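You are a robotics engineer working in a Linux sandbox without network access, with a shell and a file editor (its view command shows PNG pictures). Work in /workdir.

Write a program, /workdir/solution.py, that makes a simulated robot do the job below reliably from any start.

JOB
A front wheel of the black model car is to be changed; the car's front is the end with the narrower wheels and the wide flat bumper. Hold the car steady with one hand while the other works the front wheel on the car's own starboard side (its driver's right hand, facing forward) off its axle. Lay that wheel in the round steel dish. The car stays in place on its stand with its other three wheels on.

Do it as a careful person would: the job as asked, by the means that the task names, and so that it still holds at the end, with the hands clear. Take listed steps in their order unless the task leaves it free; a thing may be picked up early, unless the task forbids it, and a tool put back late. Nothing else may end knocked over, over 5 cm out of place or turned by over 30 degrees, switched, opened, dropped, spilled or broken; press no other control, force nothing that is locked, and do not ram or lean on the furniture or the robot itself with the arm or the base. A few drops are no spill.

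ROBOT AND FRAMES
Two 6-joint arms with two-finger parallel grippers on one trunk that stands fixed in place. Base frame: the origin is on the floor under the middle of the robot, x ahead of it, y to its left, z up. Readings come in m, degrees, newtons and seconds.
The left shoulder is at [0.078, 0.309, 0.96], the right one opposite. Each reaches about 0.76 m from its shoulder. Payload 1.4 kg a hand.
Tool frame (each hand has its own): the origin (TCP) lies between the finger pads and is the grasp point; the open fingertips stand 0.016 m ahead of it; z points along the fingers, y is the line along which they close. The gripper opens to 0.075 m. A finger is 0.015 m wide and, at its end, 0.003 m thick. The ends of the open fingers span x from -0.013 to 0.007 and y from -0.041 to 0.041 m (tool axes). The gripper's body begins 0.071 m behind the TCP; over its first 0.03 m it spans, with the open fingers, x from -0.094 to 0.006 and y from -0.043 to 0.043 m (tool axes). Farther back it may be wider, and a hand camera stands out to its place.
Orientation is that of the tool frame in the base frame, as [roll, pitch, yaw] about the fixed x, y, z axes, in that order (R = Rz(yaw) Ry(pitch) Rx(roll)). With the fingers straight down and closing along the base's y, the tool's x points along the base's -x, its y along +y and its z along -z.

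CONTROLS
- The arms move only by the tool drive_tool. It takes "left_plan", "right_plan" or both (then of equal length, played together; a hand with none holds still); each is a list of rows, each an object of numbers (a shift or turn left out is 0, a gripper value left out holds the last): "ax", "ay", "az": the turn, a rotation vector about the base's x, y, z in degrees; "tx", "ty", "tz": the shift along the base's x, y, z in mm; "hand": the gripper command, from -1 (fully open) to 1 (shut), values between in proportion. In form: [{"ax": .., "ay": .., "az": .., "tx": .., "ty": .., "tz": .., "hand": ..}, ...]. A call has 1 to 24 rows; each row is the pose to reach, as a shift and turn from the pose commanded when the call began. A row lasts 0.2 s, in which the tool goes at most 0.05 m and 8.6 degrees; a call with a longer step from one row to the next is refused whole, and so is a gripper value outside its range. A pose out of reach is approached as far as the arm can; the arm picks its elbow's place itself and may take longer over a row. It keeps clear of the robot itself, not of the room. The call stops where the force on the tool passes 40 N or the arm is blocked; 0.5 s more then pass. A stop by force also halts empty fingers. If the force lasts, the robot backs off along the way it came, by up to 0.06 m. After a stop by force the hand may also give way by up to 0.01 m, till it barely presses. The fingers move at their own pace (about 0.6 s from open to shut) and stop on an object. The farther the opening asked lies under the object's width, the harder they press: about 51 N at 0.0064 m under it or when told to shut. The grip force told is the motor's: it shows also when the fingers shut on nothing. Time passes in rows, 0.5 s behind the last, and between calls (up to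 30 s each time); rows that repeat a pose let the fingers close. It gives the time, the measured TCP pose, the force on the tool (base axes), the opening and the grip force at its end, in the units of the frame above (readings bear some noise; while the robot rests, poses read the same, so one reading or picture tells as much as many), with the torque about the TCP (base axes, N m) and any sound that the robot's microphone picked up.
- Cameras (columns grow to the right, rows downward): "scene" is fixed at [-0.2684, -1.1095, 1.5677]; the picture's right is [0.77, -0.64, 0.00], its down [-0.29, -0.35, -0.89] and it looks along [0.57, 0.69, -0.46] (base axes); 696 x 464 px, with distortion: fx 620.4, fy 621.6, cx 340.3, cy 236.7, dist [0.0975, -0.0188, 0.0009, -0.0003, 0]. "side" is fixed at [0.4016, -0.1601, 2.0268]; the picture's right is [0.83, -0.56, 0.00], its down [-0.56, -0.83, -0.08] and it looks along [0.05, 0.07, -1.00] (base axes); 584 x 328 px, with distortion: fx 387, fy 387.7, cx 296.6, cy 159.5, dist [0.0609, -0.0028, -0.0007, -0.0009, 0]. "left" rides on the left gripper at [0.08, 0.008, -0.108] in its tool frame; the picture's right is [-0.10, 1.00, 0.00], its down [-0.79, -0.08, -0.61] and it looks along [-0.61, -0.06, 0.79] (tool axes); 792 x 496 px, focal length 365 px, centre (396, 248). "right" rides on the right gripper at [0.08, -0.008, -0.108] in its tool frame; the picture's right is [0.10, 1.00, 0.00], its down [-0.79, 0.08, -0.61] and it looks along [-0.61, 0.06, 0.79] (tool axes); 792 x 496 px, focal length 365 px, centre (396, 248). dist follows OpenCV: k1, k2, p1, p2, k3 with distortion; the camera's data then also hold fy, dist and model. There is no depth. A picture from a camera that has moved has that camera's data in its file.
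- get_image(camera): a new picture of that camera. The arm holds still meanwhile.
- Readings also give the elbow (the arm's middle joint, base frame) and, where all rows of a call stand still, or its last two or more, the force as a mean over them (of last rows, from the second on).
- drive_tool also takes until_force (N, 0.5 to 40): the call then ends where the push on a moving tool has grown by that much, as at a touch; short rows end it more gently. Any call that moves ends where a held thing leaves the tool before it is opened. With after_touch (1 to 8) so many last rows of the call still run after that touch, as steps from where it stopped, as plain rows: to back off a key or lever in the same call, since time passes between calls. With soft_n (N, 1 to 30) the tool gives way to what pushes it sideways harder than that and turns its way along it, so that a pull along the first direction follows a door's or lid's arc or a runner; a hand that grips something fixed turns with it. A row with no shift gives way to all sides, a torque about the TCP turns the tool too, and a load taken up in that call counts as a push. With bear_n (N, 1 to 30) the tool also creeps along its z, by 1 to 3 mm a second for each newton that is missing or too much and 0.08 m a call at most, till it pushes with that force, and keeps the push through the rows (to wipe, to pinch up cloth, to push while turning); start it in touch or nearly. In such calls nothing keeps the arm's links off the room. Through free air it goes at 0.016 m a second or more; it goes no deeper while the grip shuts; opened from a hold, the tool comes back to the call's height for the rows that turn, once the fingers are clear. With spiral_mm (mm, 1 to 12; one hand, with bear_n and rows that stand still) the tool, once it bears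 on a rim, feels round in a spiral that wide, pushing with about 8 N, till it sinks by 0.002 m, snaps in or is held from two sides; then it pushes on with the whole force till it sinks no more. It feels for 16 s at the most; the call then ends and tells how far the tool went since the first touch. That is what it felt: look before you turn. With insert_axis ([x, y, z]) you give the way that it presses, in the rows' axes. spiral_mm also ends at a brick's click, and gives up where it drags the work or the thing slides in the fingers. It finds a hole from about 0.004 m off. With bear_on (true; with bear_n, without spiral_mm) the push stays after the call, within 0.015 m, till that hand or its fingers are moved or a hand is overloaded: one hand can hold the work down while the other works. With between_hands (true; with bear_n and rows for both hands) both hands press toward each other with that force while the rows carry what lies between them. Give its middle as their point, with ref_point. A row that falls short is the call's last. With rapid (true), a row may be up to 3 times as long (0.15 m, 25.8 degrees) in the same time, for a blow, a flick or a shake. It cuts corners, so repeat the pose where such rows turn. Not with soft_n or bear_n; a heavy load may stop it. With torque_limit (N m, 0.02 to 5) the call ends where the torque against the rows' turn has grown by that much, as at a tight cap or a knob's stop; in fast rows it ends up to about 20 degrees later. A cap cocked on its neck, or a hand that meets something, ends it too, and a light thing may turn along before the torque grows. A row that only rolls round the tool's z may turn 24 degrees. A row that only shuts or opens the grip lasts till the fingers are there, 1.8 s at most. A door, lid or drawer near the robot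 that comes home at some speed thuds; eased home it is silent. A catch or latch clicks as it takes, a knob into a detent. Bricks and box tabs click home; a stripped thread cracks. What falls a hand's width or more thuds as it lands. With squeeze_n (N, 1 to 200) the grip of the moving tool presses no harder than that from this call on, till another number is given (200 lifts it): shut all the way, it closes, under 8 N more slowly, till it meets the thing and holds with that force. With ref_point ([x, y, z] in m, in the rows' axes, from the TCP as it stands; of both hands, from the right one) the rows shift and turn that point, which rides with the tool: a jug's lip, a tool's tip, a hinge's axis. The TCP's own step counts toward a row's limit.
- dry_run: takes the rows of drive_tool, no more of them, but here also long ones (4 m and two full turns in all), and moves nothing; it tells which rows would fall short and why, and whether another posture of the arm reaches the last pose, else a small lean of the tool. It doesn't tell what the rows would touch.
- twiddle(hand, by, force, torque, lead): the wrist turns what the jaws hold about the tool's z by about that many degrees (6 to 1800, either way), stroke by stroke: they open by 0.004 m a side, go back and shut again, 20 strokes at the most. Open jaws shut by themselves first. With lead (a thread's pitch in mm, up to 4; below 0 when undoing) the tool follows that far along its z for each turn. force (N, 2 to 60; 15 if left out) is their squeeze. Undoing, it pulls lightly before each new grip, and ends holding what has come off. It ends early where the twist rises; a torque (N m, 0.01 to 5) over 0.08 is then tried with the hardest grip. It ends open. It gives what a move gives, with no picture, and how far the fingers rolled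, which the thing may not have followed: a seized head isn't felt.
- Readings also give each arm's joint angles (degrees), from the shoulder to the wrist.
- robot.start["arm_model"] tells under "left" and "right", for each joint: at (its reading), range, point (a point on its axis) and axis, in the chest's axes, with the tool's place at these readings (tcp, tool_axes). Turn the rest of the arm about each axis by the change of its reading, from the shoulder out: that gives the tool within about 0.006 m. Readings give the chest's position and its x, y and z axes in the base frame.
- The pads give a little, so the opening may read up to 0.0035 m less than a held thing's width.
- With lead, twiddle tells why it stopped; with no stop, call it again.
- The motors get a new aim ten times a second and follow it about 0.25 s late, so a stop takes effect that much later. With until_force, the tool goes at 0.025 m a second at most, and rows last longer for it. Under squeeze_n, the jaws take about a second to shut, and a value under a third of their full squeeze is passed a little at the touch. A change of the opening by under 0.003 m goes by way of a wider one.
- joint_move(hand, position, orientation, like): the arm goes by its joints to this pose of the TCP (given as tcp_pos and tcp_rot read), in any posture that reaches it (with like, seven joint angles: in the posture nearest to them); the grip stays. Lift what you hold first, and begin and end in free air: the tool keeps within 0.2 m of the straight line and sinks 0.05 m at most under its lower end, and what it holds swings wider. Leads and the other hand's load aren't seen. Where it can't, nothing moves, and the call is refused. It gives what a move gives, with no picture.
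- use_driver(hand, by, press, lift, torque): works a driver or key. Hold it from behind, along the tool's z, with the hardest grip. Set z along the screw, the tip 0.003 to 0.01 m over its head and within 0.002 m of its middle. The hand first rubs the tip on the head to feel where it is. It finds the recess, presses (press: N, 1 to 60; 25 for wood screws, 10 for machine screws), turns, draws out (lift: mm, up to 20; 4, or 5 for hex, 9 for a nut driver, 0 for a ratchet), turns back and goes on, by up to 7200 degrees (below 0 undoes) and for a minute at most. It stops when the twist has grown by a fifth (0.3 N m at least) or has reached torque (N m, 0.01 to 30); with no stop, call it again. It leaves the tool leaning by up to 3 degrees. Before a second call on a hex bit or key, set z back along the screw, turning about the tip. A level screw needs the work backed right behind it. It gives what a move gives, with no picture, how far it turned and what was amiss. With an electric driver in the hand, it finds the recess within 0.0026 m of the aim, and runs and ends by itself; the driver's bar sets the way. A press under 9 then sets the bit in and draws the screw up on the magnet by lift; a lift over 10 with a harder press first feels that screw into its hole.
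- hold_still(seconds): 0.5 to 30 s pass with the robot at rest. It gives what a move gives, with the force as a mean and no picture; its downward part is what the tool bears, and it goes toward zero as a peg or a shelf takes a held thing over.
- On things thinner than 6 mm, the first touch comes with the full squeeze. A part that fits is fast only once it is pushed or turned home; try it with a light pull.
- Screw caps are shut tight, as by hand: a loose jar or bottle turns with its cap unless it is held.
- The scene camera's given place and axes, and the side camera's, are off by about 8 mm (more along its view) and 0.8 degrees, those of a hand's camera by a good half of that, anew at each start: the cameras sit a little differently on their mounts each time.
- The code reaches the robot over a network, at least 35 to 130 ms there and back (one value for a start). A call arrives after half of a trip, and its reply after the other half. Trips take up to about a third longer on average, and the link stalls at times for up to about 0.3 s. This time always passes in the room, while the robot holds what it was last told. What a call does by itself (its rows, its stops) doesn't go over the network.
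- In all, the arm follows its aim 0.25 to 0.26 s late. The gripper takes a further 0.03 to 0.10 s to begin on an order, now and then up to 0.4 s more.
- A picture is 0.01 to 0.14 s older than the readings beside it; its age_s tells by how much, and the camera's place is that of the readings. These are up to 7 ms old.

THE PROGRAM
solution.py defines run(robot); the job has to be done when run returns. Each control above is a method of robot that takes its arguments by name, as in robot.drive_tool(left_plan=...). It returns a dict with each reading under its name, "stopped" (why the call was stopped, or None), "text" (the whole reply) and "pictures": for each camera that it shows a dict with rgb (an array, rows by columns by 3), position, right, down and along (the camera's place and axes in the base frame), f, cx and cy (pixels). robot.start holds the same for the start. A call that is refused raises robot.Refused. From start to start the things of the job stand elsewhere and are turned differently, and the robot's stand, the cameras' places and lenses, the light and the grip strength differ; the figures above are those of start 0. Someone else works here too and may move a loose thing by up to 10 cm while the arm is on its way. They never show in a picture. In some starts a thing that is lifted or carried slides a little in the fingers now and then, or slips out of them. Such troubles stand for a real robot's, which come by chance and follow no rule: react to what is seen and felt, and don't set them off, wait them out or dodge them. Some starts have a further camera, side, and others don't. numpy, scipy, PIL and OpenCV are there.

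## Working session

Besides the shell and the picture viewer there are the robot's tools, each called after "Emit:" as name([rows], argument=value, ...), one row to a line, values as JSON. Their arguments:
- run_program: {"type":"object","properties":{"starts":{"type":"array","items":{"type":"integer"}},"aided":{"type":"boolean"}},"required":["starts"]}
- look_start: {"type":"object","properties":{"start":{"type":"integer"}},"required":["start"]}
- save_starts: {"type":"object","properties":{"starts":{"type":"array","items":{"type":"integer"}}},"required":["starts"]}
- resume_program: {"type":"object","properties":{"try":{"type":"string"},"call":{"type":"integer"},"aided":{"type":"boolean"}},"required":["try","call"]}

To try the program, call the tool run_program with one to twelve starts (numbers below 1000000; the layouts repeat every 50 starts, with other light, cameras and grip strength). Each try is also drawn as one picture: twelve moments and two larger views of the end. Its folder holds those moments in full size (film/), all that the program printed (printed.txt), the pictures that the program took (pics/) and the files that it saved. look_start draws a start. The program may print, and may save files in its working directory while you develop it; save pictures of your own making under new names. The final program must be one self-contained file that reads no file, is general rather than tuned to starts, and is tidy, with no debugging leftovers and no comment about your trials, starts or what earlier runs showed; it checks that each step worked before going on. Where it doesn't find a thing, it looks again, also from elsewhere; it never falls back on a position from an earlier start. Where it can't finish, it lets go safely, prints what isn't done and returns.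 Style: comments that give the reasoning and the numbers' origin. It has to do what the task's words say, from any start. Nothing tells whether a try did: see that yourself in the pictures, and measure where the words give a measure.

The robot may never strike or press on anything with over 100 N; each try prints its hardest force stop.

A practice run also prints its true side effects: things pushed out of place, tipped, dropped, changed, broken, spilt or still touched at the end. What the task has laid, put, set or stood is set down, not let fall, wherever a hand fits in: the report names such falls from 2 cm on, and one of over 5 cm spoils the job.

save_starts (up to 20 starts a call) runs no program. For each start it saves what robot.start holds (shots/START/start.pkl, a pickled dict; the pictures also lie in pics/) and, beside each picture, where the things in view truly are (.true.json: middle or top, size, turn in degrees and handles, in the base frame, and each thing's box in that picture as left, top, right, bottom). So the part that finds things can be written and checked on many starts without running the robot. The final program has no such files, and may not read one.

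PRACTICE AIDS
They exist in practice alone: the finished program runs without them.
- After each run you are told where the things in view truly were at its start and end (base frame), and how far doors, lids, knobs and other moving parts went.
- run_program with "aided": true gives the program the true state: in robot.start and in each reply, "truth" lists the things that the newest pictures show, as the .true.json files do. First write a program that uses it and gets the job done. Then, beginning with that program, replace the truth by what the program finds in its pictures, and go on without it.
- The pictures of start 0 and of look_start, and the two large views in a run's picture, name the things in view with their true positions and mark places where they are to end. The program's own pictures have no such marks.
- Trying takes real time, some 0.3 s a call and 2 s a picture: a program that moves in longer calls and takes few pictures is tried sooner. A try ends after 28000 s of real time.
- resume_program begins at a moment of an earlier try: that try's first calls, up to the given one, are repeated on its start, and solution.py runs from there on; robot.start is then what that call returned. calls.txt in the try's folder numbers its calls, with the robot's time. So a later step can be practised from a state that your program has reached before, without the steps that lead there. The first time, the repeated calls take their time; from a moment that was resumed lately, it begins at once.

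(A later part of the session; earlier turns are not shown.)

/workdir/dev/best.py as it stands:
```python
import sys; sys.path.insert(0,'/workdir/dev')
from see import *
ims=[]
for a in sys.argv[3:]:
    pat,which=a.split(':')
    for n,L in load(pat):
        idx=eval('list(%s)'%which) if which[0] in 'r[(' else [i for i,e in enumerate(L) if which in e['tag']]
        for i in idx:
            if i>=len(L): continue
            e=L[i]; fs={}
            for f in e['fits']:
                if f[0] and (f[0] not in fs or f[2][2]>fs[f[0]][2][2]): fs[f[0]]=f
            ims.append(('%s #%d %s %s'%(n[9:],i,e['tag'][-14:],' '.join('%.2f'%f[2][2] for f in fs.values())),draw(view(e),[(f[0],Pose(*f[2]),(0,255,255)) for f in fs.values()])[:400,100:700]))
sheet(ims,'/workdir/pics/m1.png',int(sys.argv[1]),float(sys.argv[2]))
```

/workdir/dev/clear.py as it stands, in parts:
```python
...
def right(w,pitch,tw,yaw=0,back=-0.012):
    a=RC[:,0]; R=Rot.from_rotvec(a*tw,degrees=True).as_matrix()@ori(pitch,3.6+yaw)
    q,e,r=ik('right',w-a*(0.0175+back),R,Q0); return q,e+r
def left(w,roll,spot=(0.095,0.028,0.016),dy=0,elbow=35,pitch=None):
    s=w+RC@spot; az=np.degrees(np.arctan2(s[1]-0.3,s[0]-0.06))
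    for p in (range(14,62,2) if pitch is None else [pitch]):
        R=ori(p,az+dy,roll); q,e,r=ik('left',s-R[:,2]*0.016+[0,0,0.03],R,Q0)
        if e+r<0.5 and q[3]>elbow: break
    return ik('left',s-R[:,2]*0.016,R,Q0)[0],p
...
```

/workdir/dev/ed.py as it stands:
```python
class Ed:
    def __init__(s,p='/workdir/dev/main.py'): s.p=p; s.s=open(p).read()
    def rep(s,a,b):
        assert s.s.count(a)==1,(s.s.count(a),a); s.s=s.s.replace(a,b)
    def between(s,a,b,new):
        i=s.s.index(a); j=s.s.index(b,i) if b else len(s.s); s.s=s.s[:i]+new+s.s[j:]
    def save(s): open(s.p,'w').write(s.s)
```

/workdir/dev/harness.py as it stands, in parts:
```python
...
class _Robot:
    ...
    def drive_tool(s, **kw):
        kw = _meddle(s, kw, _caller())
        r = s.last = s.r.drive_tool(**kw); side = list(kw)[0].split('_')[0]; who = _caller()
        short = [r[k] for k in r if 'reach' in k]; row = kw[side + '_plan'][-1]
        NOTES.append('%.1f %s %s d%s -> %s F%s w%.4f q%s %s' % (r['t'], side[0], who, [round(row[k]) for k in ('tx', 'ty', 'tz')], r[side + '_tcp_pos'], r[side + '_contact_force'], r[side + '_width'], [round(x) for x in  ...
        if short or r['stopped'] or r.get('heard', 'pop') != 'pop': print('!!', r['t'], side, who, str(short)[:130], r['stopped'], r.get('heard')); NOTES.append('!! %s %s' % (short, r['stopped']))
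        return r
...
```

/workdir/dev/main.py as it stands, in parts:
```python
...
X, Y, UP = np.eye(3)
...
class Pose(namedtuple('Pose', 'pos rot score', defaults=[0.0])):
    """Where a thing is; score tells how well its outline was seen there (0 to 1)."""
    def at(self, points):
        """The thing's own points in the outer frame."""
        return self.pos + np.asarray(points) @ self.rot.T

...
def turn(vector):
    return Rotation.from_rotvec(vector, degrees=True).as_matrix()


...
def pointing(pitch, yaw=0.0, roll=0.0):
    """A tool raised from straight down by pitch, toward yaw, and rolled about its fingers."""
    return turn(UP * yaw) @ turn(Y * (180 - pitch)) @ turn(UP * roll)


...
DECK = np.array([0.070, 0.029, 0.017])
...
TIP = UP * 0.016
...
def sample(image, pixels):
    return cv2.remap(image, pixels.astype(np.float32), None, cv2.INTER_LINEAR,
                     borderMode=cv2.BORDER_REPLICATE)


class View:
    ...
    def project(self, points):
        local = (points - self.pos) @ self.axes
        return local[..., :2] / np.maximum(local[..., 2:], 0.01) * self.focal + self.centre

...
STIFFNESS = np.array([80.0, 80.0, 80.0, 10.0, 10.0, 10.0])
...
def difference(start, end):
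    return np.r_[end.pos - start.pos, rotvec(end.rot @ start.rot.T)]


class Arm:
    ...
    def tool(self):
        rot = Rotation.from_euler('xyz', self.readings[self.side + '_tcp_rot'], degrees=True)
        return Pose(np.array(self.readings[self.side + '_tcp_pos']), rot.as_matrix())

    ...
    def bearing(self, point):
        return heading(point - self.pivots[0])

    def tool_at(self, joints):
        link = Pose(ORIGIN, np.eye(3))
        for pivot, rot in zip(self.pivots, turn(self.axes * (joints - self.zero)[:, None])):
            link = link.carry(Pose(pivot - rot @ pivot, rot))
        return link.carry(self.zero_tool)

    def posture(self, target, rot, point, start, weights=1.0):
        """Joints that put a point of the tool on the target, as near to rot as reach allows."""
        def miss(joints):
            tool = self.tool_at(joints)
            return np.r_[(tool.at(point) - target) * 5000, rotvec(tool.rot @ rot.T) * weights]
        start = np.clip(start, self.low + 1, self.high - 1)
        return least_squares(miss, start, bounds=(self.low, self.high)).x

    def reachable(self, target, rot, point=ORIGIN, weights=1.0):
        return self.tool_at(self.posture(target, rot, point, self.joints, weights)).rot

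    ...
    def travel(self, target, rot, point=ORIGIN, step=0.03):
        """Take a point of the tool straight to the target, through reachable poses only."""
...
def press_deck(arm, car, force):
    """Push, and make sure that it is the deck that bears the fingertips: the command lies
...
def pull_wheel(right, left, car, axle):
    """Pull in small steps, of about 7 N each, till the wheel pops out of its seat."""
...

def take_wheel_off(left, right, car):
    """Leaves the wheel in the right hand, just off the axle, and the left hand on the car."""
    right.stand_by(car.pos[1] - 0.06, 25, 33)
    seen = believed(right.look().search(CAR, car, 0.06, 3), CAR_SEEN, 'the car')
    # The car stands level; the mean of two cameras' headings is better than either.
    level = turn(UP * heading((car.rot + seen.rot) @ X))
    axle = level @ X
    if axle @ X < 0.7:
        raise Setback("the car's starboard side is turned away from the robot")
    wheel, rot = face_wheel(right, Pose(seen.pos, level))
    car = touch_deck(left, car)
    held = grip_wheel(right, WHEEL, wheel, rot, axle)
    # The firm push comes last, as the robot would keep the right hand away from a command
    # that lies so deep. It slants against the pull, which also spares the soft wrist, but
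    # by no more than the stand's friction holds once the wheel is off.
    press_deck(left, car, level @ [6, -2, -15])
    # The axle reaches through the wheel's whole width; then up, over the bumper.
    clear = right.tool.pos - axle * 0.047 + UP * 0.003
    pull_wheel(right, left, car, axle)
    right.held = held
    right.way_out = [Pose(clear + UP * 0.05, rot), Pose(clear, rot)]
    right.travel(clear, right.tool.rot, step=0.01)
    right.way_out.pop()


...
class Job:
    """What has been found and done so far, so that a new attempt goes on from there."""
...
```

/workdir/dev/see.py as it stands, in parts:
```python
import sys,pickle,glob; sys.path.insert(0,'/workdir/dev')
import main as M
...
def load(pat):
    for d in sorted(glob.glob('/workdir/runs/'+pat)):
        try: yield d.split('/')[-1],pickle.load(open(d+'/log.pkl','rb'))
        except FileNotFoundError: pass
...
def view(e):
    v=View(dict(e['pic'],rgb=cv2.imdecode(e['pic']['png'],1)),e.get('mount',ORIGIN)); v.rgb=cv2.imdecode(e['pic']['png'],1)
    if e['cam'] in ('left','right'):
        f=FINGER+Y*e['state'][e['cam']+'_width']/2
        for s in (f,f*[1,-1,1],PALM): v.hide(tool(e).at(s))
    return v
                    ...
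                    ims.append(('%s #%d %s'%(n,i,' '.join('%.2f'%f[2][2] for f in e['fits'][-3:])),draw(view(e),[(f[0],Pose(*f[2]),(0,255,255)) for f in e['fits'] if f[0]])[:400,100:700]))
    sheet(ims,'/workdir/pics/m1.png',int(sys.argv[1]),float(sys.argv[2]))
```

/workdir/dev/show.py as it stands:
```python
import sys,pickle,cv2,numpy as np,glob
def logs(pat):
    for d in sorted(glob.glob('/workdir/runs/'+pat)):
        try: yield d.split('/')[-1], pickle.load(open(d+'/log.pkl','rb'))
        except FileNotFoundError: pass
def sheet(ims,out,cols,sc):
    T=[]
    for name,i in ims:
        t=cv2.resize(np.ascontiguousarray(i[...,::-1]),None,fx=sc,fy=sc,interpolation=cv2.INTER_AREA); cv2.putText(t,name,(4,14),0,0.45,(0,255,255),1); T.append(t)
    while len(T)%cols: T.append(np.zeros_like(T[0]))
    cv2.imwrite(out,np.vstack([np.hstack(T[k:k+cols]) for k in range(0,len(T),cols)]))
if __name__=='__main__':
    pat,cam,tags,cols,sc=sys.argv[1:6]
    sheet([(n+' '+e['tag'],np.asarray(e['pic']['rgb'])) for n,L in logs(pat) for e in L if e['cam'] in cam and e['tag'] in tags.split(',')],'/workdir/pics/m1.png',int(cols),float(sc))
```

View /workdir/runs/038_start311/film.png

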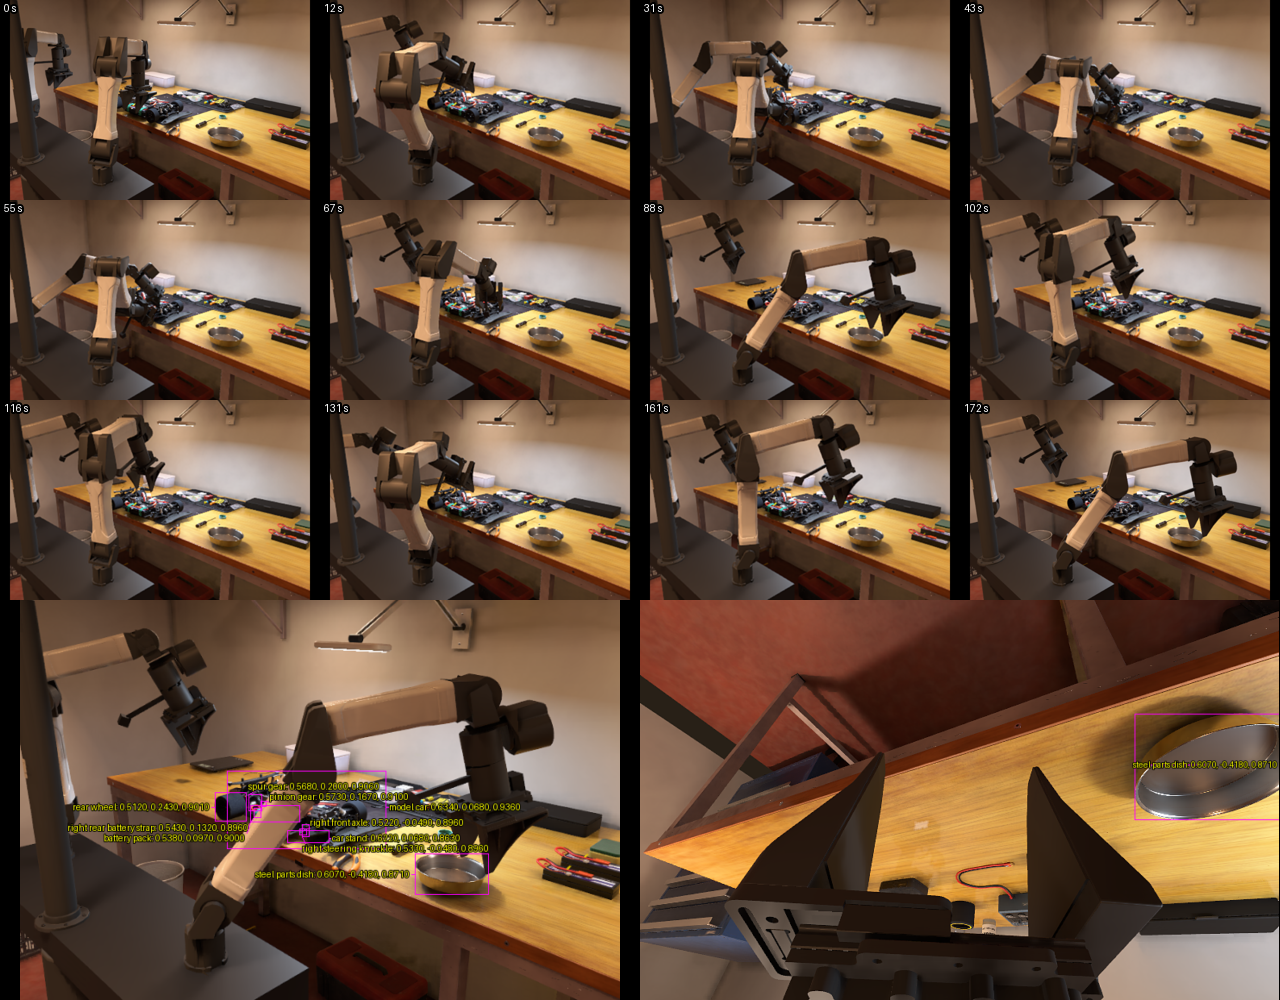

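View /workdir/start0/pics/000_side.png

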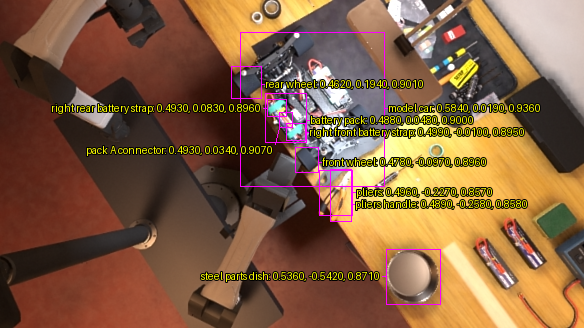

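```bash
cd /workdir && cat > dev/top.py <<'E'
import sys; sys.path.insert(0,'/workdir/dev')
from see import *
ims=[]
for n,L in load(sys.argv[1]):
    e=[e for e in L if e['fits'] and e['fits'][0][0]=='CAR' and e['cam']=='right'][0]
    v=view(e); car=Pose(*e['fits'][0][2])
    ys,xs=np.meshgrid(np.arange(0.12,-0.34,-0.0007),np.arange(0.28,-0.12,-0.0007))
    P=np.stack([xs,ys,np.full_like(xs,-0.046)],-1)
    im=sample((255*(v.rgb/255.)**0.7).astype(np.uint8),v.project(car.at(P)))
    for x in np.arange(-0.1,0.28,0.05):
        r=int((0.28-x)/0.0007); cv2.line(im,(0,r),(2000,r),(0,255,255),1); cv2.putText(im,'%.2f'%x,(0,r),0,0.4,(0,255,255))
    for y in np.arange(-0.3,0.12,0.05):
        c=int((0.12-y)/0.0007); cv2.line(im,(c,0),(c,2000),(0,255,255),1); cv2.putText(im,'%.2f'%y,(c,560),0,0.4,(0,255,255))
    ims.append((n,im))
sheet(ims,'/workdir/pics/m1.png',2,1.0)
E
python dev/top.py '038_start31[14]'; python - <<'E'
import pickle,glob
s=pickle.load(open(glob.glob('/workdir/shots/*/start.pkl')[0],'rb'))
print(s['arm_model']['right']['range'])
E
```

```text
[[-148.0, 173.0], [-88.0, 118.0], [0.0, 0.0], [2.0, 175.0], [-88.0, 88.0], [2.0, 178.0], [-118.0, 118.0]]
```

View /workdir/pics/m1.png

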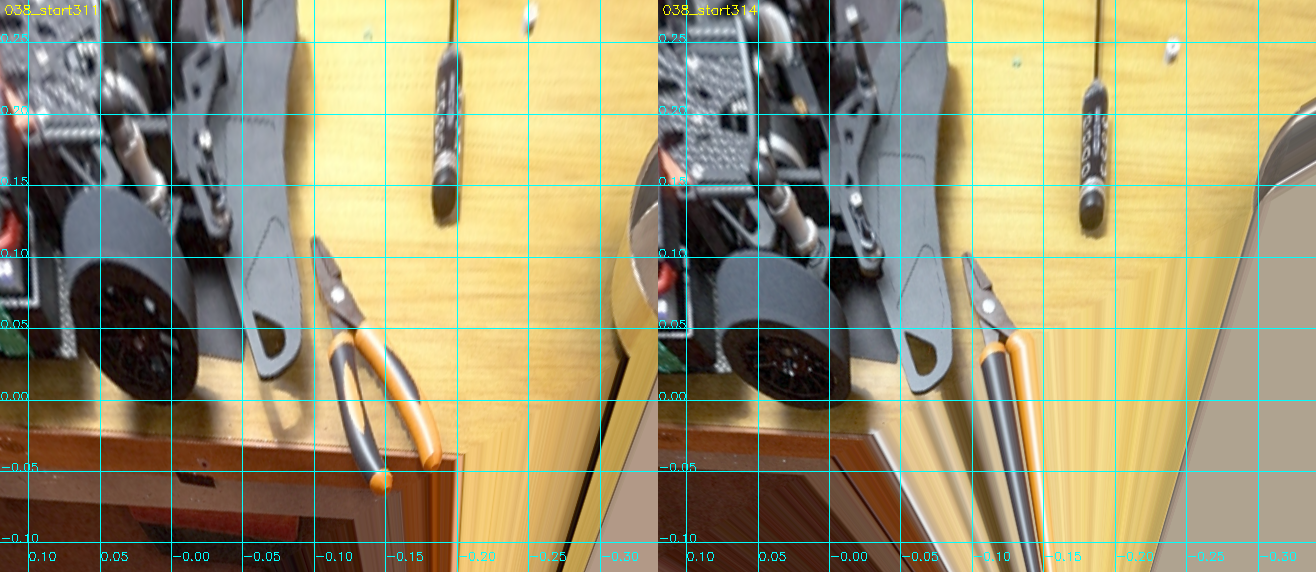

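```bash
cd /workdir && cat > dev/probe.py <<'E'

import re
def run(robot):
    job = Job(robot); L, R = job.left, job.right
    def row(ch): return dict(zip(('tx', 'ty', 'tz', 'ax', 'ay', 'az'), np.r_[ch[:3] * 1000, ch[3:]].tolist()))
    def margin(wheel, twist=24, pitch=76, yaw=0, roll=38, H=7.6, lyaw=0, lp=32, Hy=None, show=False):
        level = turn(UP * 3.6); car = Pose(np.array(wheel), level); axle = level @ X
        rot = turn(axle * twist) @ pointing(pitch, 3.6 + yaw)
        lrot = L.reachable(car.at(DECK) + UP * 0.02, pointing(lp, L.bearing(car.at(DECK)) + lyaw, roll), TIP)
        q = L.posture(car.at(DECK), lrot, TIP, L.joints)
        levers = np.array([L.tool_at(q + d).at(TIP) - L.tool_at(q - d).at(TIP) for d in np.eye(6) / 2]) / np.radians(1)
        give = np.degrees(levers @ (level @ [H, -H * 0.36 if Hy is None else Hy, -15]) / STIFFNESS); g = np.abs(give).max(); give /= max(1, g / 5.6)
        lp_ = L.tool_at(q + give)
        ys = np.r_[-0.2, np.linspace(-0.03, 0.08, 23)]
        r = robot.dry_run(left_plan=[dict(row(difference(L.tool, lp_)), hand=1)] * 24,
                          right_plan=[row(difference(R.tool, Pose(car.pos - axle * 0.011 + Y * y, rot))) for y in ys])
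        if show: print(r['text'][:600])
        m = [int(k) for k in re.findall(r'row (\d+): the arm would meet', r['text'])]
        return '%d(%.1f)' % (ys[min(m) - 1] * 1000 if m else 99, g)
    for wheel in ([0.528, -0.047, 0.896], [0.528, -0.097, 0.896], [0.528, 0.003, 0.896], [0.478, -0.047, 0.896]):
        print(wheel, margin(wheel, show=wheel[1] == 0.003))
        for k, vs in dict(twist=(12, 32, 40, 50), pitch=(68, 84), yaw=(-6, 6), roll=(28, 48), H=(6, 9), lyaw=(-12, 12), Hy=(0, -5)).items():
            print('  ', k, [(v, margin(wheel, **{k: v})) for v in vs])
E
cat dev/main.py dev/probe.py > solution.py
```

```text
(no output)
```

Emit:
run_program(starts=[305], aided=true)

```text
start 305: the program ran to its end; ended at 12 s after 68 calls; force stops 0; side effects: none; picture: runs/039_start305/film.png
truly, at the start (base frame, m): model car middle [0.634, 0.069, 0.936], turned -90.0 degrees; right front axle middle [0.522, -0.048, 0.896], turned to -0.0 degrees (shut 0.0, open 360.0); steel parts dish middle [0.66, -0.441, 0.871], turned -100.0 degrees; right rear axle middle [0.508, 0.244, 0.901], turned to -0.0 degrees (shut 0.0, open 360.0); rear wheel middle [0.512, 0.244, 0.901], turned -86.0 degrees; right rear battery strap middle [0.543, 0.133, 0.896], turned -90.0 degrees; pack A connector middle [0.543, 0.084, 0.907], turned to -0.0 degrees (shut 0.0, open 40.0); right battery plug middle [0.544, 0.06, 0.907], turned 3.0 degrees; battery pack middle [0.538, 0.098, 0.9], turned -87.0 degrees; red battery lead middle [0.544, 0.029, 0.908]; right front battery strap middle [0.549, 0.04, 0.895], turned -90.0 degrees; black battery lead middle [0.55, 0.029, 0.909]; pinion gear middle [0.573, 0.168, 0.91], turned to -0.0 degrees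 (shut 0.0, open 360.0); spur gear middle [0.568, 0.201, 0.906], turned to 0.0 degrees (shut 0.0, open 360.0); front wheel middle [0.528, -0.047, 0.896], turned -86.0 degrees; right steering knuckle middle [0.534, -0.047, 0.896], turned to 0.0 degrees (shut -14.0, open 14.0)
truly, at the end (base frame, m): model car middle [0.634, 0.069, 0.936], turned -90.0 degrees; right front axle middle [0.522, -0.048, 0.896], turned to -0.0 degrees (shut 0.0, open 360.0); steel parts dish middle [0.66, -0.441, 0.871], turned -100.0 degrees; right rear axle middle [0.508, 0.244, 0.901], turned to -0.0 degrees (shut 0.0, open 360.0); rear wheel middle [0.512, 0.244, 0.901], turned -86.0 degrees; right rear battery strap middle [0.543, 0.133, 0.896], turned -90.0 degrees; pack A connector middle [0.543, 0.084, 0.907], turned to -0.0 degrees (shut 0.0, open 40.0); right battery plug middle [0.544, 0.06, 0.907], turned 3.0 degrees; battery pack middle [0.538, 0.098, 0.9], turned -87.0 degrees; red battery lead middle [0.544, 0.029, 0.908]; right front battery strap middle [0.549, 0.04, 0.895], turned -90.0 degrees; black battery lead middle [0.55, 0.029, 0.909]; pinion gear middle [0.573, 0.168, 0.91], turned to -0.0 degrees (shut 0.0, open 360.0); spur gear middle [0.568, 0.201, 0.906], turned to 0.0 degrees (shut 0.0, open 360.0); front wheel middle [0.528, -0.047, 0.896], turned -86.0 degrees; right steering knuckle middle [0.534, -0.047, 0.896], turned to 0.0 degrees (shut -14.0, open 14.0)
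truly, parts that move: right front axle turns from 0 (shut) to 360 (open) degrees: -0 at the start, -0 to -0 on the way, -0 at the end; right rear axle turns from 0 (shut) to 360 (open) degrees: -0 at the start, -0 to -0 on the way, -0 at the end; pack A connector turns from 0 (shut) to 40 (open) degrees: -0 at the start, -0 to -0 on the way, -0 at the end; pinion gear turns from 0 (shut) to 360 (open) degrees: -0 at the start, -0 to -0 on the way, -0 at the end; spur gear turns from 0 (shut) to 360 (open) degrees: 0 at the start, 0 to 0 on the way, 0 at the end; right steering knuckle turns from -14 (shut) to 14 (open) degrees: 0 at the start, 0 to 0 on the way, 0 at the end
[0.528, -0.047, 0.896] 30(6.2)
   twist [(12, '10(6.2)'), (32, '35(6.2)'), (40, '45(6.2)'), (50, '55(6.2)')]
   pitch [(68, '15(6.2)'), (84, '99(6.2)')]
   yaw [(-6, '15(6.2)'), (6, '40(6.2)')]
   roll [(28, '40(6.2)'), (48, '15(6.2)')]
   H [(6, '20(6.2)'), (9, '35(6.1)')]
   lyaw [(-12, '50(6.2)'), (12, '10(6.2)')]
   Hy [(0, '40(6.2)'), (-5, '20(6.1)')]
[0.528, -0.097, 0.896] 25(6.5)
   twist [(12, '15(6.5)'), (32, '35(6.5)'), (40, '45(6.5)'), (50, '60(6.5)')]
   pitch [(68, '25(6.5)'), (84, '30(6.5)')]
   yaw [(-6, '20(6.5)'), (6, '35(6.5)')]
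   roll [(28, '35(6.5)'), (48, '20(6.5)')]
   H [(6, '25(6.5)'), (9, '30(6.4)')]
   lyaw [(-12, '40(6.5)'), (12, '15(6.5)')]
   Hy [(0, '35(6.7)'), (-5, '20(6.4)')]
every row is in reach
[0.528, 0.003, 0.896] 99(5.9)
   twist [(12, '99(5.9)'), (32, '99(5.9)'), (40, '99(5.9)'), (50, '99(5.9)')]
   pitch [(68, '15(5.9)'), (84, '99(5.9)')]
   yaw [(-6, '20(5.9)'), (6, '99(5.9)')]
   roll [(28, '99(5.9)'), (48, '25(5.9)')]
   H [(6, '35(6.0)'), (9, '99(5.9)')]
   lyaw [(-12, '99(5.9)'), (12, '15(5.9)')]
   Hy [(0, '99(6.0)'), (-5, '99(5.9)')]
[0.478, -0.047, 0.896] 99(5.7)
   twist [(12, '99(5.7)'), (32, '99(5.7)'), (40, '99(5.7)'), (50, '99(5.7)')]
   pitch [(68, '99(5.7)'), (84, '99(5.7)')]
   yaw [(-6, '99(5.7)'), (6, '99(5.7)')]
   roll [(28, '99(5.7)'), (48, '99(5.7)')]
   H [(6, '99(5.8)'), (9, '99(5.7)')]
   lyaw [(-12, '99(5.7)'), (12, '99(5.7)')]
   Hy [(0, '99(5.8)'), (-5, '99(5.7)')]
```

```bash
cd /workdir && grep -E "fallen_wheel LOOSE|pick_up/travel" runs/038_start311/notes.txt | head -16 | cut -c1-170; python dev/best.py 4 0.55 '038_start311:range(12,20)'
```

```text
    #15 find_fallen_wheel LOOSE_WHEEL [ 0.6618 -0.3845  0.8839] 0.37 d[ 82.  37. -15.] r[ 0.9 91.1  0.3]
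    #15 find_fallen_wheel LOOSE_WHEEL [ 0.6962 -0.4326  0.8852] 0.52 d[116. -11. -13.] r[ 0.4 91.7  0.5]
    #15 find_fallen_wheel LOOSE_WHEEL [ 0.6893 -0.2481  0.9037] 0.47 d[110. 174.   5.] r[ 2.5 89.6  2. ]
    #16 find_fallen_wheel LOOSE_WHEEL [ 0.7761 -0.0051  0.9036] 0.61 d[198. 174.   5.] r[-0.3 90.7  0.6]
    #16 find_fallen_wheel LOOSE_WHEEL [ 0.5891 -0.0374  0.9035] 0.68 d[ 11. 142.   5.] r[-4.4 87.  -4. ]
    #16 find_fallen_wheel LOOSE_WHEEL [0.5759 0.035  0.8977] 0.56 d[ -2. 214.  -1.] r[ 0.6 89.7  0.6]
    #17 find_fallen_wheel LOOSE_WHEEL [ 0.44   -0.803   0.9055] 0.44 d[-119. -238.    7.] r[-1.  89.4 -0.2]
    #17 find_fallen_wheel LOOSE_WHEEL [ 0.7429 -0.5718  0.905 ] 0.35 d[184.  -7.   6.] r[-2.  91.6 -1. ]
    #17 find_fallen_wheel LOOSE_WHEEL [ 0.7514 -0.6259  0.9041] 0.47 d[192. -61.   6.] r[-0.4 90.7 -1. ]
    #18 find_fallen_wheel LOOSE_WHEEL [ 0.425  -0.6485  0.91  ] 0.51 d[-120. -223.   12.] r[-3.6 91.9 -2.9]
85.2 r pick_up/travel d[36, -303, -67] -> [0.3654, -0.6038, 1.0463] F[-6.6, 8.0, -7.1] w0.0746 q[-43, 32, 0, 48, 80, 90, -16] 
    #21 find_fallen_wheel LOOSE_WHEEL [ 0.6606 -0.3811  0.8855] 0.37 d[ 83.  40. -13.] r[ 1.2 91.4  0.6]
    #21 find_fallen_wheel LOOSE_WHEEL [ 0.697  -0.4283  0.8859] 0.52 d[119.  -7. -13.] r[ 0.6 91.7  0.8]
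    #21 find_fallen_wheel LOOSE_WHEEL [ 0.7096 -0.2415  0.8893] 0.52 d[132. 180. -10.] r[ 2.2 89.7  1.7]
    #22 find_fallen_wheel LOOSE_WHEEL [ 0.7255 -0.0355  0.906 ] 0.51 d[149. 141.   7.] r[ 2.5 87.2  0.9]
    #22 find_fallen_wheel LOOSE_WHEEL [ 0.5948 -0.0347  0.8979] 0.63 d[ 18. 142.  -1.] r[-2.5 87.6 -3.7]
```

View /workdir/pics/m1.png

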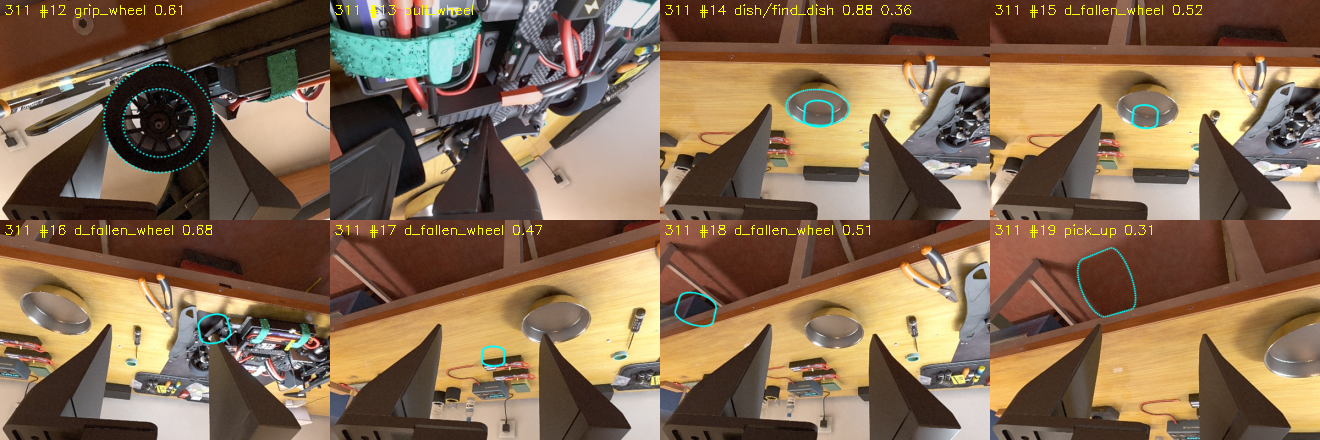

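```bash
cd /workdir && python - <<'E'
import sys; sys.path.insert(0,'dev')
from ed import Ed
e=Ed()
e.rep("turn(axle * 24)","turn(axle * 34)")
e.rep('''"""Leaves the wheel in the right hand, just off the axle, and the left hand on the car."""''','''"""Ends with the loosened wheel in the right hand, and the left hand on the car.
    Returns where the wheel sat, as the right arm reads it."""''')
e.rep("def take_wheel_off(","def loosen_wheel(")
e.between("    # The firm push comes last","\n\n# ------------------------------------------------------ laying it",'''    # The firm push comes last, as the robot would keep the right hand away from a command
    # that lies so deep. It slants against the pull, the more so the more the fingers do,
    # which spares the soft wrist; the stand's friction alone holds about 8 N of that.
    slant = np.linalg.norm(left.tool.rot[:2, 2])
    press_deck(left, car, level @ [11 * slant, -3 * slant, -15])
    seat = Pose(right.tool.at(held.pos), level)
    pull_wheel(right, left, car, axle)
    right.held = held
    return seat


def take_over_bench(arm, seat):
    """The wheel leaves its axle beyond the bench's edge. Take it over the bench by the
    shortest way, low and turned flat, where it would neither fall far nor roll."""
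    rot, aft = arm.tool.rot, seat.rot @ Y
    # The axle reaches through the wheel's whole width; 12 mm more allow for the hand's lag.
    arm.travel(seat.at((-0.047, 0, 0.003)), rot, arm.held.pos, 0.01)
    # Round the axle's end, then across the bumper, at a height that clears the dish's rim.
    arm.travel(seat.at((-0.043, -0.035, 0.035)), turn(aft * 15) @ rot, arm.held.pos)
    arm.way_out = []
    arm.travel(seat.at((0.09, -0.155, 0.042)), turn(aft * 90) @ rot, arm.held.pos)
''')
e.rep('''        take_wheel_off(left, right, car)
        self.wheel_off = True
''','''        seat = loosen_wheel(left, right, car)
        self.wheel_off = True
        take_over_bench(right, seat)
''')
e.save()
E
sed -i "s/take_wheel_off/loosen_wheel/; s/who == 'travel'/'take_over' in who/" dev/harness.py
cat dev/main.py dev/harness.py > solution.py
```

```text
(no output)
```

Emit:
run_program(starts=[305,311,312,302])

```text
start 305: the program ran to its end; ended at 92 s after 64 calls; force stops 0; side effects: none; picture: runs/040_start305/film.png
truly, at the start (base frame, m): model car middle [0.634, 0.069, 0.936], turned -90.0 degrees; right front axle middle [0.522, -0.048, 0.896], turned to -0.0 degrees (shut 0.0, open 360.0); steel parts dish middle [0.66, -0.441, 0.871], turned -100.0 degrees; right rear axle middle [0.508, 0.244, 0.901], turned to -0.0 degrees (shut 0.0, open 360.0); rear wheel middle [0.512, 0.244, 0.901], turned -86.0 degrees; right rear battery strap middle [0.543, 0.133, 0.896], turned -90.0 degrees; pack A connector middle [0.543, 0.084, 0.907], turned to -0.0 degrees (shut 0.0, open 40.0); right battery plug middle [0.544, 0.06, 0.907], turned 3.0 degrees; battery pack middle [0.538, 0.098, 0.9], turned -87.0 degrees; red battery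 lead middle [0.544, 0.029, 0.908]; right front battery strap middle [0.549, 0.04, 0.895], turned -90.0 degrees; black battery lead middle [0.55, 0.029, 0.909]; pinion gear middle [0.573, 0.168, 0.91], turned to -0.0 degrees (shut 0.0, open 360.0); spur gear middle [0.568, 0.201, 0.906], turned to 0.0 degrees (shut 0.0, open 360.0); front wheel middle [0.528, -0.047, 0.896], turned -86.0 degrees; right steering knuckle middle [0.534, -0.047, 0.896], turned to 0.0 degrees (shut -14.0, open 14.0)
truly, at the end (base frame, m): model car middle [0.635, 0.069, 0.936], turned -90.0 degrees; right front axle middle [0.524, -0.049, 0.896], turned to -0.1 degrees (shut 0.0, open 360.0); steel parts dish middle [0.66, -0.44, 0.871], turned -98.0 degrees; rear wheel middle [0.512, 0.242, 0.901], turned -86.0 degrees; right rear battery strap middle [0.543, 0.131, 0.896], turned -90.0 degrees; pack A connector middle [0.544, 0.083, 0.907], turned to -0.0 degrees (shut 0.0, open 40.0); right battery plug middle [0.545, 0.058, 0.907], turned 4.0 degrees; pinion gear middle [0.574, 0.167, 0.91], turned to -0.3 degrees (shut 0.0, open 360.0); spur gear middle [0.568, 0.2, 0.906], turned to 0.1 degrees (shut 0.0, open 360.0); battery pack middle [0.539, 0.097, 0.9], turned -86.0 degrees; red battery lead middle [0.546, 0.028, 0.908]; right front battery strap middle [0.55, 0.039, 0.895], turned -90.0 degrees; black battery lead middle [0.552, 0.028, 0.909]; car power switch middle [0.591, 0.036, 0.915], slid to 0.0 (shut 0.0, open 0.004); right steering knuckle middle [0.535, -0.048, 0.896], turned to -0.2 degrees (shut -14.0, open 14.0); pliers handle middle [0.539, -0.208, 0.858], turned to 0.0 degrees (shut 0.0, open 32.0)
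truly, parts that move: right front axle turns from 0 (shut) to 360 (open) degrees: -0 at the start, -0.1 to 0.1 on the way, -0.1 at the end; right rear axle turns from 0 (shut) to 360 (open) degrees: -0 at the start, -0 to -0 on the way, -0 at the end; pack A connector turns from 0 (shut) to 40 (open) degrees: -0 at the start, -0 to -0 on the way, -0 at the end; pinion gear turns from 0 (shut) to 360 (open) degrees: -0 at the start, -0.3 to -0 on the way, -0.3 at the end; spur gear turns from 0 (shut) to 360 (open) degrees: 0 at the start, 0 to 0.1 on the way, 0.1 at the end; right steering knuckle turns from -14 (shut) to 14 (open) degrees: 0 at the start, -0.2 to 0 on the way, -0.2 at the end; pliers handle turns from 0 (shut) to 32 (open) degrees: 0 at the start, 0 to 0 on the way, 0 at the end; right body post turns from -90 (shut) to 90 (open) degrees: -0 at the start, -0 to -0 on the way, 0 at the end
The starboard front wheel is off the car and lies in the dish.

start 311: the program ran to its end; ended at 91 s after 63 calls; force stops 0; side effects: none; picture: runs/040_start311/film.png
truly, at the start (base frame, m): model car middle [0.634, 0.069, 0.936], turned -90.0 degrees; steel parts dish middle [0.607, -0.418, 0.871], turned 88.0 degrees; front wheel middle [0.528, -0.047, 0.896], turned -86.0 degrees; pliers middle [0.546, -0.177, 0.857], turned -153.0 degrees; pliers handle middle [0.539, -0.208, 0.858], turned to 0.0 degrees (shut 0.0, open 32.0); body clip middle [0.581, -0.096, 0.914], turned -65.0 degrees; right body post middle [0.585, -0.095, 0.909], turned to -0.0 degrees (shut -90.0, open 90.0); red battery lead middle [0.544, 0.029, 0.908]; black battery lead middle [0.55, 0.029, 0.909]; right front battery strap middle [0.549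, 0.04, 0.895], turned -90.0 degrees; right battery plug middle [0.544, 0.06, 0.907], turned 3.0 degrees; pack A connector middle [0.543, 0.084, 0.907], turned to -0.0 degrees (shut 0.0, open 40.0); rear wheel middle [0.512, 0.244, 0.901], turned -86.0 degrees; battery pack middle [0.538, 0.098, 0.9], turned -87.0 degrees; right rear battery strap middle [0.543, 0.133, 0.896], turned -90.0 degrees; left body post middle [0.676, -0.091, 0.909], turned to -0.0 degrees (shut -90.0, open 90.0)
truly, at the end (base frame, m): model car middle [0.636, 0.069, 0.936], turned -90.0 degrees; right front axle middle [0.524, -0.049, 0.896], turned to -0.1 degrees (shut 0.0, open 360.0); steel parts dish middle [0.607, -0.418, 0.871], turned 88.0 degrees; rear wheel middle [0.512, 0.242, 0.901], turned -86.0 degrees; right rear battery strap middle [0.544, 0.131, 0.896], turned -90.0 degrees; pack A connector middle [0.544, 0.083, 0.907], turned to -0.0 degrees (shut 0.0, open 40.0); right battery plug middle [0.546, 0.058, 0.907], turned 4.0 degrees; pinion gear middle [0.574, 0.167, 0.91], turned to -0.6 degrees (shut 0.0, open 360.0); spur gear middle [0.568, 0.2, 0.906], turned to 0.2 degrees (shut 0.0, open 360.0); battery pack middle [0.539, 0.097, 0.9], turned -86.0 degrees; red battery lead middle [0.546, 0.028, 0.908]; right front battery strap middle [0.55, 0.039, 0.895], turned -90.0 degrees; black battery lead middle [0.552, 0.028, 0.909]; car power switch middle [0.591, 0.036, 0.915], slid to 0.0 (shut 0.0, open 0.004); front wheel middle [0.606, -0.419, 0.881], turned 49.0 degrees; right steering knuckle middle [0.535, -0.048, 0.896], turned to 0.3 degrees (shut -14.0, open 14.0)
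truly, parts that move: pliers handle turns from 0 (shut) to 32 (open) degrees: 0 at the start, 0 to 0 on the way, 0 at the end; right body post turns from -90 (shut) to 90 (open) degrees: -0 at the start, -0 to -0 on the way, 0 at the end; pack A connector turns from 0 (shut) to 40 (open) degrees: -0 at the start, -0 to -0 on the way, -0 at the end; left body post turns from -90 (shut) to 90 (open) degrees: -0 at the start, -0 to -0 on the way, 0 at the end; spur gear turns from 0 (shut) to 360 (open) degrees: 0 at the start, 0 to 0.2 on the way, 0.2 at the end; pinion gear turns from 0 (shut) to 360 (open) degrees: -0 at the start, -0.6 to -0 on the way, -0.6 at the end; right steering knuckle turns from -14 (shut) to 14 (open) degrees: 0 at the start, 0 to 0.5 on the way, 0.3 at the end; right front axle turns from 0 (shut) to 360 (open) degrees: -0 at the start, -0.3 to -0 on the way, -0.1 at the end
The starboard front wheel is off the car and lies in the dish.

start 312: the program ran to its end; ended at 96 s after 66 calls; force stops 0; side effects: none; picture: runs/040_start312/film.png
truly, at the start (base frame, m): model car middle [0.584, 0.069, 0.936], turned -90.0 degrees; right front axle middle [0.472, -0.047, 0.896], turned to -0.0 degrees (shut 0.0, open 360.0); steel parts dish middle [0.585, -0.413, 0.871], turned -36.0 degrees; right rear battery strap middle [0.493, 0.133, 0.896], turned -90.0 degrees; rear wheel middle [0.462, 0.244, 0.901], turned -86.0 degrees; pack A connector middle [0.493, 0.084, 0.907], turned to -0.0 degrees (shut 0.0, open 40.0); right battery plug middle [0.494, 0.06, 0.907], turned 3.0 degrees; battery pack middle [0.488, 0.098, 0.9], turned -87.0 degrees; red battery lead middle [0.494, 0.029, 0.908]; right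 front battery strap middle [0.499, 0.04, 0.895], turned -90.0 degrees; pinion gear middle [0.523, 0.168, 0.91], turned to -0.0 degrees (shut 0.0, open 360.0); front wheel middle [0.478, -0.047, 0.896], turned -86.0 degrees; spur gear middle [0.518, 0.201, 0.906], turned to 0.0 degrees (shut 0.0, open 360.0); right steering knuckle middle [0.484, -0.047, 0.896], turned to 0.0 degrees (shut -14.0, open 14.0); pliers middle [0.496, -0.177, 0.857], turned -153.0 degrees; body clip middle [0.531, -0.096, 0.914], turned -65.0 degrees
truly, at the end (base frame, m): model car middle [0.586, 0.068, 0.936], turned -90.0 degrees; right front axle middle [0.474, -0.049, 0.896], turned to -0.1 degrees (shut 0.0, open 360.0); steel parts dish middle [0.585, -0.413, 0.871], turned -36.0 degrees; rear wheel middle [0.462, 0.242, 0.901], turned -86.0 degrees; right rear battery strap middle [0.494, 0.131, 0.896], turned -90.0 degrees; pack A connector middle [0.494, 0.083, 0.907], turned to -0.0 degrees (shut 0.0, open 40.0); pinion gear middle [0.524, 0.167, 0.91], turned to -0.6 degrees (shut 0.0, open 360.0); right battery plug middle [0.496, 0.058, 0.907], turned 4.0 degrees; spur gear middle [0.518, 0.2, 0.906], turned to 0.2 degrees (shut 0.0, open 360.0); battery pack middle [0.489, 0.096, 0.9], turned -86.0 degrees; red battery lead middle [0.496, 0.027, 0.908]; black battery lead middle [0.502, 0.027, 0.909]; right front battery strap middle [0.5, 0.038, 0.895], turned -90.0 degrees; car power switch middle [0.541, 0.035, 0.915], slid to 0.0 (shut 0.0, open 0.004); right steering knuckle middle [0.486, -0.048, 0.896], turned to -0.2 degrees (shut -14.0, open 14.0); front wheel middle [0.584, -0.409, 0.881], turned 168.0 degrees
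truly, parts that move: right front axle turns from 0 (shut) to 360 (open) degrees: -0 at the start, -0.1 to -0 on the way, -0.1 at the end; pack A connector turns from 0 (shut) to 40 (open) degrees: -0 at the start, -0 to -0 on the way, -0 at the end; pinion gear turns from 0 (shut) to 360 (open) degrees: -0 at the start, -0.6 to -0 on the way, -0.6 at the end; spur gear turns from 0 (shut) to 360 (open) degrees: 0 at the start, 0 to 0.2 on the way, 0.2 at the end; right steering knuckle turns from -14 (shut) to 14 (open) degrees: 0 at the start, -0.2 to 0.2 on the way, -0.2 at the end; right body post turns from -90 (shut) to 90 (open) degrees: -0 at the start, -0 to -0 on the way, 0 at the end; pliers handle turns from 0 (shut) to 32 (open) degrees: 0 at the start, 0 to 0 on the way, 0 at the end; right rear axle turns from 0 (shut) to 360 (open) degrees: -0 at the start, -0 to -0 on the way, -0 at the end
The starboard front wheel is off the car and lies in the dish.

start 302: the program ran to its end; ended at 93 s after 66 calls; force stops 0; side effects: none; picture: runs/040_start302/film.png
truly, at the start (base frame, m): model car middle [0.534, 0.019, 0.936], turned -90.0 degrees; right front axle middle [0.422, -0.097, 0.896], turned to -0.0 degrees (shut 0.0, open 360.0); steel parts dish middle [0.513, -0.467, 0.871], turned -146.0 degrees; front wheel middle [0.428, -0.097, 0.896], turned -86.0 degrees; pliers middle [0.446, -0.227, 0.857], turned -153.0 degrees; body clip middle [0.481, -0.146, 0.914], turned -65.0 degrees; pliers handle middle [0.439, -0.258, 0.858], turned to 0.0 degrees (shut 0.0, open 32.0); right body post middle [0.485, -0.145, 0.909], turned to -0.0 degrees (shut -90.0, open 90.0); red battery lead middle [0.444, -0.021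, 0.908]; right front battery strap middle [0.449, -0.01, 0.895], turned -90.0 degrees; pack A connector middle [0.443, 0.034, 0.907], turned to -0.0 degrees (shut 0.0, open 40.0); rear wheel middle [0.412, 0.194, 0.901], turned -86.0 degrees; battery pack middle [0.438, 0.048, 0.9], turned -87.0 degrees; body clip middle [0.574, -0.137, 0.914], turned -144.0 degrees; left body post middle [0.576, -0.141, 0.909], turned to -0.0 degrees (shut -90.0, open 90.0); sticky tape middle [0.555, 0.354, 0.859], turned -86.0 degrees
truly, at the end (base frame, m): model car middle [0.536, 0.018, 0.936], turned -90.0 degrees; right front axle middle [0.424, -0.099, 0.896], turned to 0.2 degrees (shut 0.0, open 360.0); steel parts dish middle [0.513, -0.467, 0.871], turned -146.0 degrees; rear wheel middle [0.412, 0.192, 0.901], turned -86.0 degrees; spur gear middle [0.468, 0.15, 0.906], turned to -0.3 degrees (shut 0.0, open 360.0); right rear battery strap middle [0.444, 0.081, 0.896], turned -90.0 degrees; pinion gear middle [0.474, 0.117, 0.91], turned to 1.0 degrees (shut 0.0, open 360.0); pack A connector middle [0.444, 0.033, 0.907], turned to -0.0 degrees (shut 0.0, open 40.0); battery pack middle [0.439, 0.046, 0.9], turned -86.0 degrees; right battery plug middle [0.446, 0.008, 0.907], turned 4.0 degrees; red battery lead middle [0.446, -0.023, 0.908]; right front battery strap middle [0.45, -0.012, 0.895], turned -90.0 degrees; front wheel middle [0.512, -0.468, 0.881], turned 24.0 degrees; black battery lead middle [0.452, -0.023, 0.909]; pliers handle middle [0.439, -0.258, 0.858], turned to 0.0 degrees (shut 0.0, open 32.0); car power switch middle [0.491, -0.015, 0.915], slid to 0.0 (shut 0.0, open 0.004)
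truly, parts that move: right front axle turns from 0 (shut) to 360 (open) degrees: -0 at the start, -0 to 0.2 on the way, 0.2 at the end; pliers handle turns from 0 (shut) to 32 (open) degrees: 0 at the start, 0 to 0 on the way, 0 at the end; right body post turns from -90 (shut) to 90 (open) degrees: -0 at the start, -0 to -0 on the way, -0 at the end; pack A connector turns from 0 (shut) to 40 (open) degrees: -0 at the start, -0 to -0 on the way, -0 at the end; left body post turns from -90 (shut) to 90 (open) degrees: -0 at the start, -0 to -0 on the way, 0 at the end; spur gear turns from 0 (shut) to 360 (open) degrees: 0 at the start, -0.3 to 0 on the way, -0.3 at the end; pinion gear turns from 0 (shut) to 360 (open) degrees: -0 at the start, -0 to 1 on the way, 1 at the end; cooling fan turns from 0 (shut) to 360 (open) degrees: 0 at the start, 0 to 0 on the way, 0 at the end
The starboard front wheel is off the car and lies in the dish.
```

```bash
cd /workdir && grep -A32 "pop" runs/040_start305/notes.txt | cut -c1-185 | sed 's/lay_in_dish\///'; grep -c grip_wheel runs/040*/notes.txt runs/038*/notes.txt | tr '\n' ' '
```

```text
50.9 r pull_wheel/nudge d[-5, 0, 0] -> [0.5072, -0.0475, 0.9111] F[5.3, 2.7, -1.2] w0.0691 q[34, 26, 0, 131, -55, 113, 40] pop L[0.5973, -0.0193, 0.9274]
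52.4 r take_over_bench/travel d[-37, -3, 4] -> [0.4662, -0.0537, 0.9026] F[3.0, 2.7, -1.2] w0.0691 q[37, 21, 0, 139, -55, 116, 40]  L[0.5975, -0.0194, 0.9274]
53.7 r take_over_bench/travel d[10, -31, 47] -> [0.472, -0.0835, 0.9481] F[-0.3, 0.6, -4.6] w0.0691 q[30, 7, 0, 130, -19, 108, 46]  L[0.5979, -0.0195, 0.9274]
55.9 r take_over_bench/travel d[146, -116, 15] -> [0.6244, -0.1986, 0.9799] F[-12.8, 0.1, -5.3] w0.0691 q[4, 51, 0, 38, 58, 79, 48]  L[0.5983, -0.0197, 0.9274]
58.2 l withdraw/back_out/press d[21, -26, 83] -> [0.5978, -0.0225, 0.9323] F[10.6, -6.3, 5.1] w0.0000 q[34, 54, 0, 46, 36, 92, -36] 
59.7 l withdraw/back_out/travel d[-20, 18, 62] -> [0.573, -0.0041, 0.9713] F[-4.7, 3.0, -3.7] w0.0000 q[34, 51, 0, 41, 49, 92, -36] 
61.4 l withdraw/back_out/travel d[-26, 31, 82] -> [0.5487, 0.0267, 1.051] F[-0.4, 0.0, -2.5] w0.0000 q[32, 42, 0, 40, 58, 91, -37] 
64.4 l withdraw/stand_by/travel d[-219, 133, 59] -> [0.3308, 0.1588, 1.1194] F[4.0, -3.9, 4.8] w0.0000 q[30, 0, 0, 73, 80, 99, 15] 
70.2 r sight_dish/bring_over/travel d[-5, -208, 19] -> [0.6176, -0.4032, 0.9831] F[13.9, 0.1, 3.6] w0.0691 q[-2, 45, 0, 50, 58, 105, -96] 
71.3 r sight_dish/bring_over/travel/travel d[-1, -21, 15] -> [0.6186, -0.4247, 0.9987] F[12.1, -0.5, 2.7] w0.0691 q[-4, 38, 0, 62, 48, 105, -110] 
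    #13 sight_dish/look_past_wheel WHEEL [ 0.6234 -0.4275  0.9874] 0.77 d[-0. -1. -0.] r[-119.9   35.6   74.3]
    #13 sight_dish/look_past_wheel DISH [ 0.6614 -0.4445  0.9004] 0.82 d[  1.   1. -21.] r[ 0.4 -0.8 -0. ]
74.0 r bring_over/travel d[33, -16, -46] -> [0.65, -0.4404, 0.9641] F[-10.5, 0.8, -3.6] w0.0691 q[-6, 51, 0, 48, 52, 104, -112] 
    #14 look_past_wheel WHEEL [ 0.6542 -0.4432  0.9535] 0.79 d[-0. -0.  1.] r[-117.5   36.5   77.3]
    #14 look_past_wheel DISH [ 0.6616 -0.4464  0.8989] 0.82 d[ 0. -2. -2.] r[ 0.4  0.3 -0. ]
76.4 r bring_over/travel d[3, -3, -41] -> [0.6526, -0.4439, 0.9232] F[-10.5, 2.0, -1.8] w0.0691 q[-6, 57, 0, 43, 55, 102, -112] 
    #15 look_past_wheel WHEEL [ 0.6556 -0.4466  0.9128] 0.74 d[-0. -0.  1.] r[-114.8   36.7   83.2]
    #15 look_past_wheel DISH [ 0.6604 -0.4487  0.8961] 0.81 d[-1. -2. -3.] r[ 1.9 -0.4 -0. ]
78.4 r bring_over/travel d[0, -1, -13] -> [0.6531, -0.4451, 0.9118] F[6.7, -0.7, 1.1] w0.0691 q[-7, 58, 0, 43, 54, 102, -112] 
79.3 r set_down/nudge d[0, 0, -5] -> [0.6523, -0.4453, 0.9042] F[-8.4, 2.2, 0.0] w0.0691 q[-7, 58, 0, 44, 53, 102, -112] 
80.2 r set_down/nudge d[0, 0, -5] -> [0.6546, -0.4459, 0.9026] F[8.9, -0.4, 3.0] w0.0691 q[-7, 58, 0, 45, 52, 103, -112] 
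81.0 r set_down/nudge d[0, 0, -5] -> [0.6562, -0.447, 0.9018] F[6.1, 0.0, 3.2] w0.0691 q[-7, 58, 0, 46, 51, 103, -112] 
82.2 r set_down/grip d[0, 0, 0] -> [0.6571, -0.4472, 0.9027] F[1.5, 0.4, 2.3] w0.0748 q[-7, 58, 0, 46, 50, 103, -112] 
84.1 r set_down/travel d[-16, 11, 54] -> [0.636, -0.4377, 0.9337] F[0.2, -0.9, -2.8] w0.0750 q[-6, 53, 0, 46, 57, 103, -111] 
    #16 set_down WHEEL [ 0.6394 -0.4416  0.9243] 0.26 d[ 1. -1.  1.] r[-113.8   38.9   80.6]
85.6 r withdraw/grip d[0, 0, 0] -> [0.6361, -0.4376, 0.9338] F[0.6, -0.3, -2.1] w0.0750 q[-6, 53, 0, 46, 57, 103, -111] 
87.1 r withdraw/back_out/travel d[-25, 1, 63] -> [0.6131, -0.4352, 1.0027] F[10.7, -1.1, 3.1] w0.0750 q[-6, 44, 0, 48, 62, 103, -112] 
91.8 r wheel_in_dish/find_dish/stand_by/travel d[-283, 35, 107] -> [0.3294, -0.4, 1.1174] F[4.4, -0.9, 4.7] w0.0750 q[-22, -4, 0, 77, 81, 83, -16] 
    #17 wheel_in_dish/find_dish DISH [ 0.6602 -0.444   0.9218] 0.87 d[ 62. -20.   1.] r[ 0.4 -1.7 -0. ]
    #17 wheel_in_dish/find_dish LOOSE_WHEEL [ 0.6578 -0.4462  0.9189] 0.80 d[-2. -2.  8.] r[-1.8 85.2 -1.3]
runs/040_start302/notes.txt:11 runs/040_start305/notes.txt:7 runs/040_start311/notes.txt:7 runs/040_start312/notes.txt:11 runs/038_start300/notes.txt:10 runs/038_start301/notes.txt:8 runs/038_start304/notes.txt:10 runs/038_start305/notes.txt:11 runs/038_start308/notes.txt:8 runs/038_start309/notes.txt:9 runs/038_start310/notes.txt:10 runs/038_start311/notes.txt:11 runs/038_start312/notes.txt:7 runs/038_start314/notes.txt:10 runs/038_start316/notes.txt:7 runs/038_start318/notes.txt:9 
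```

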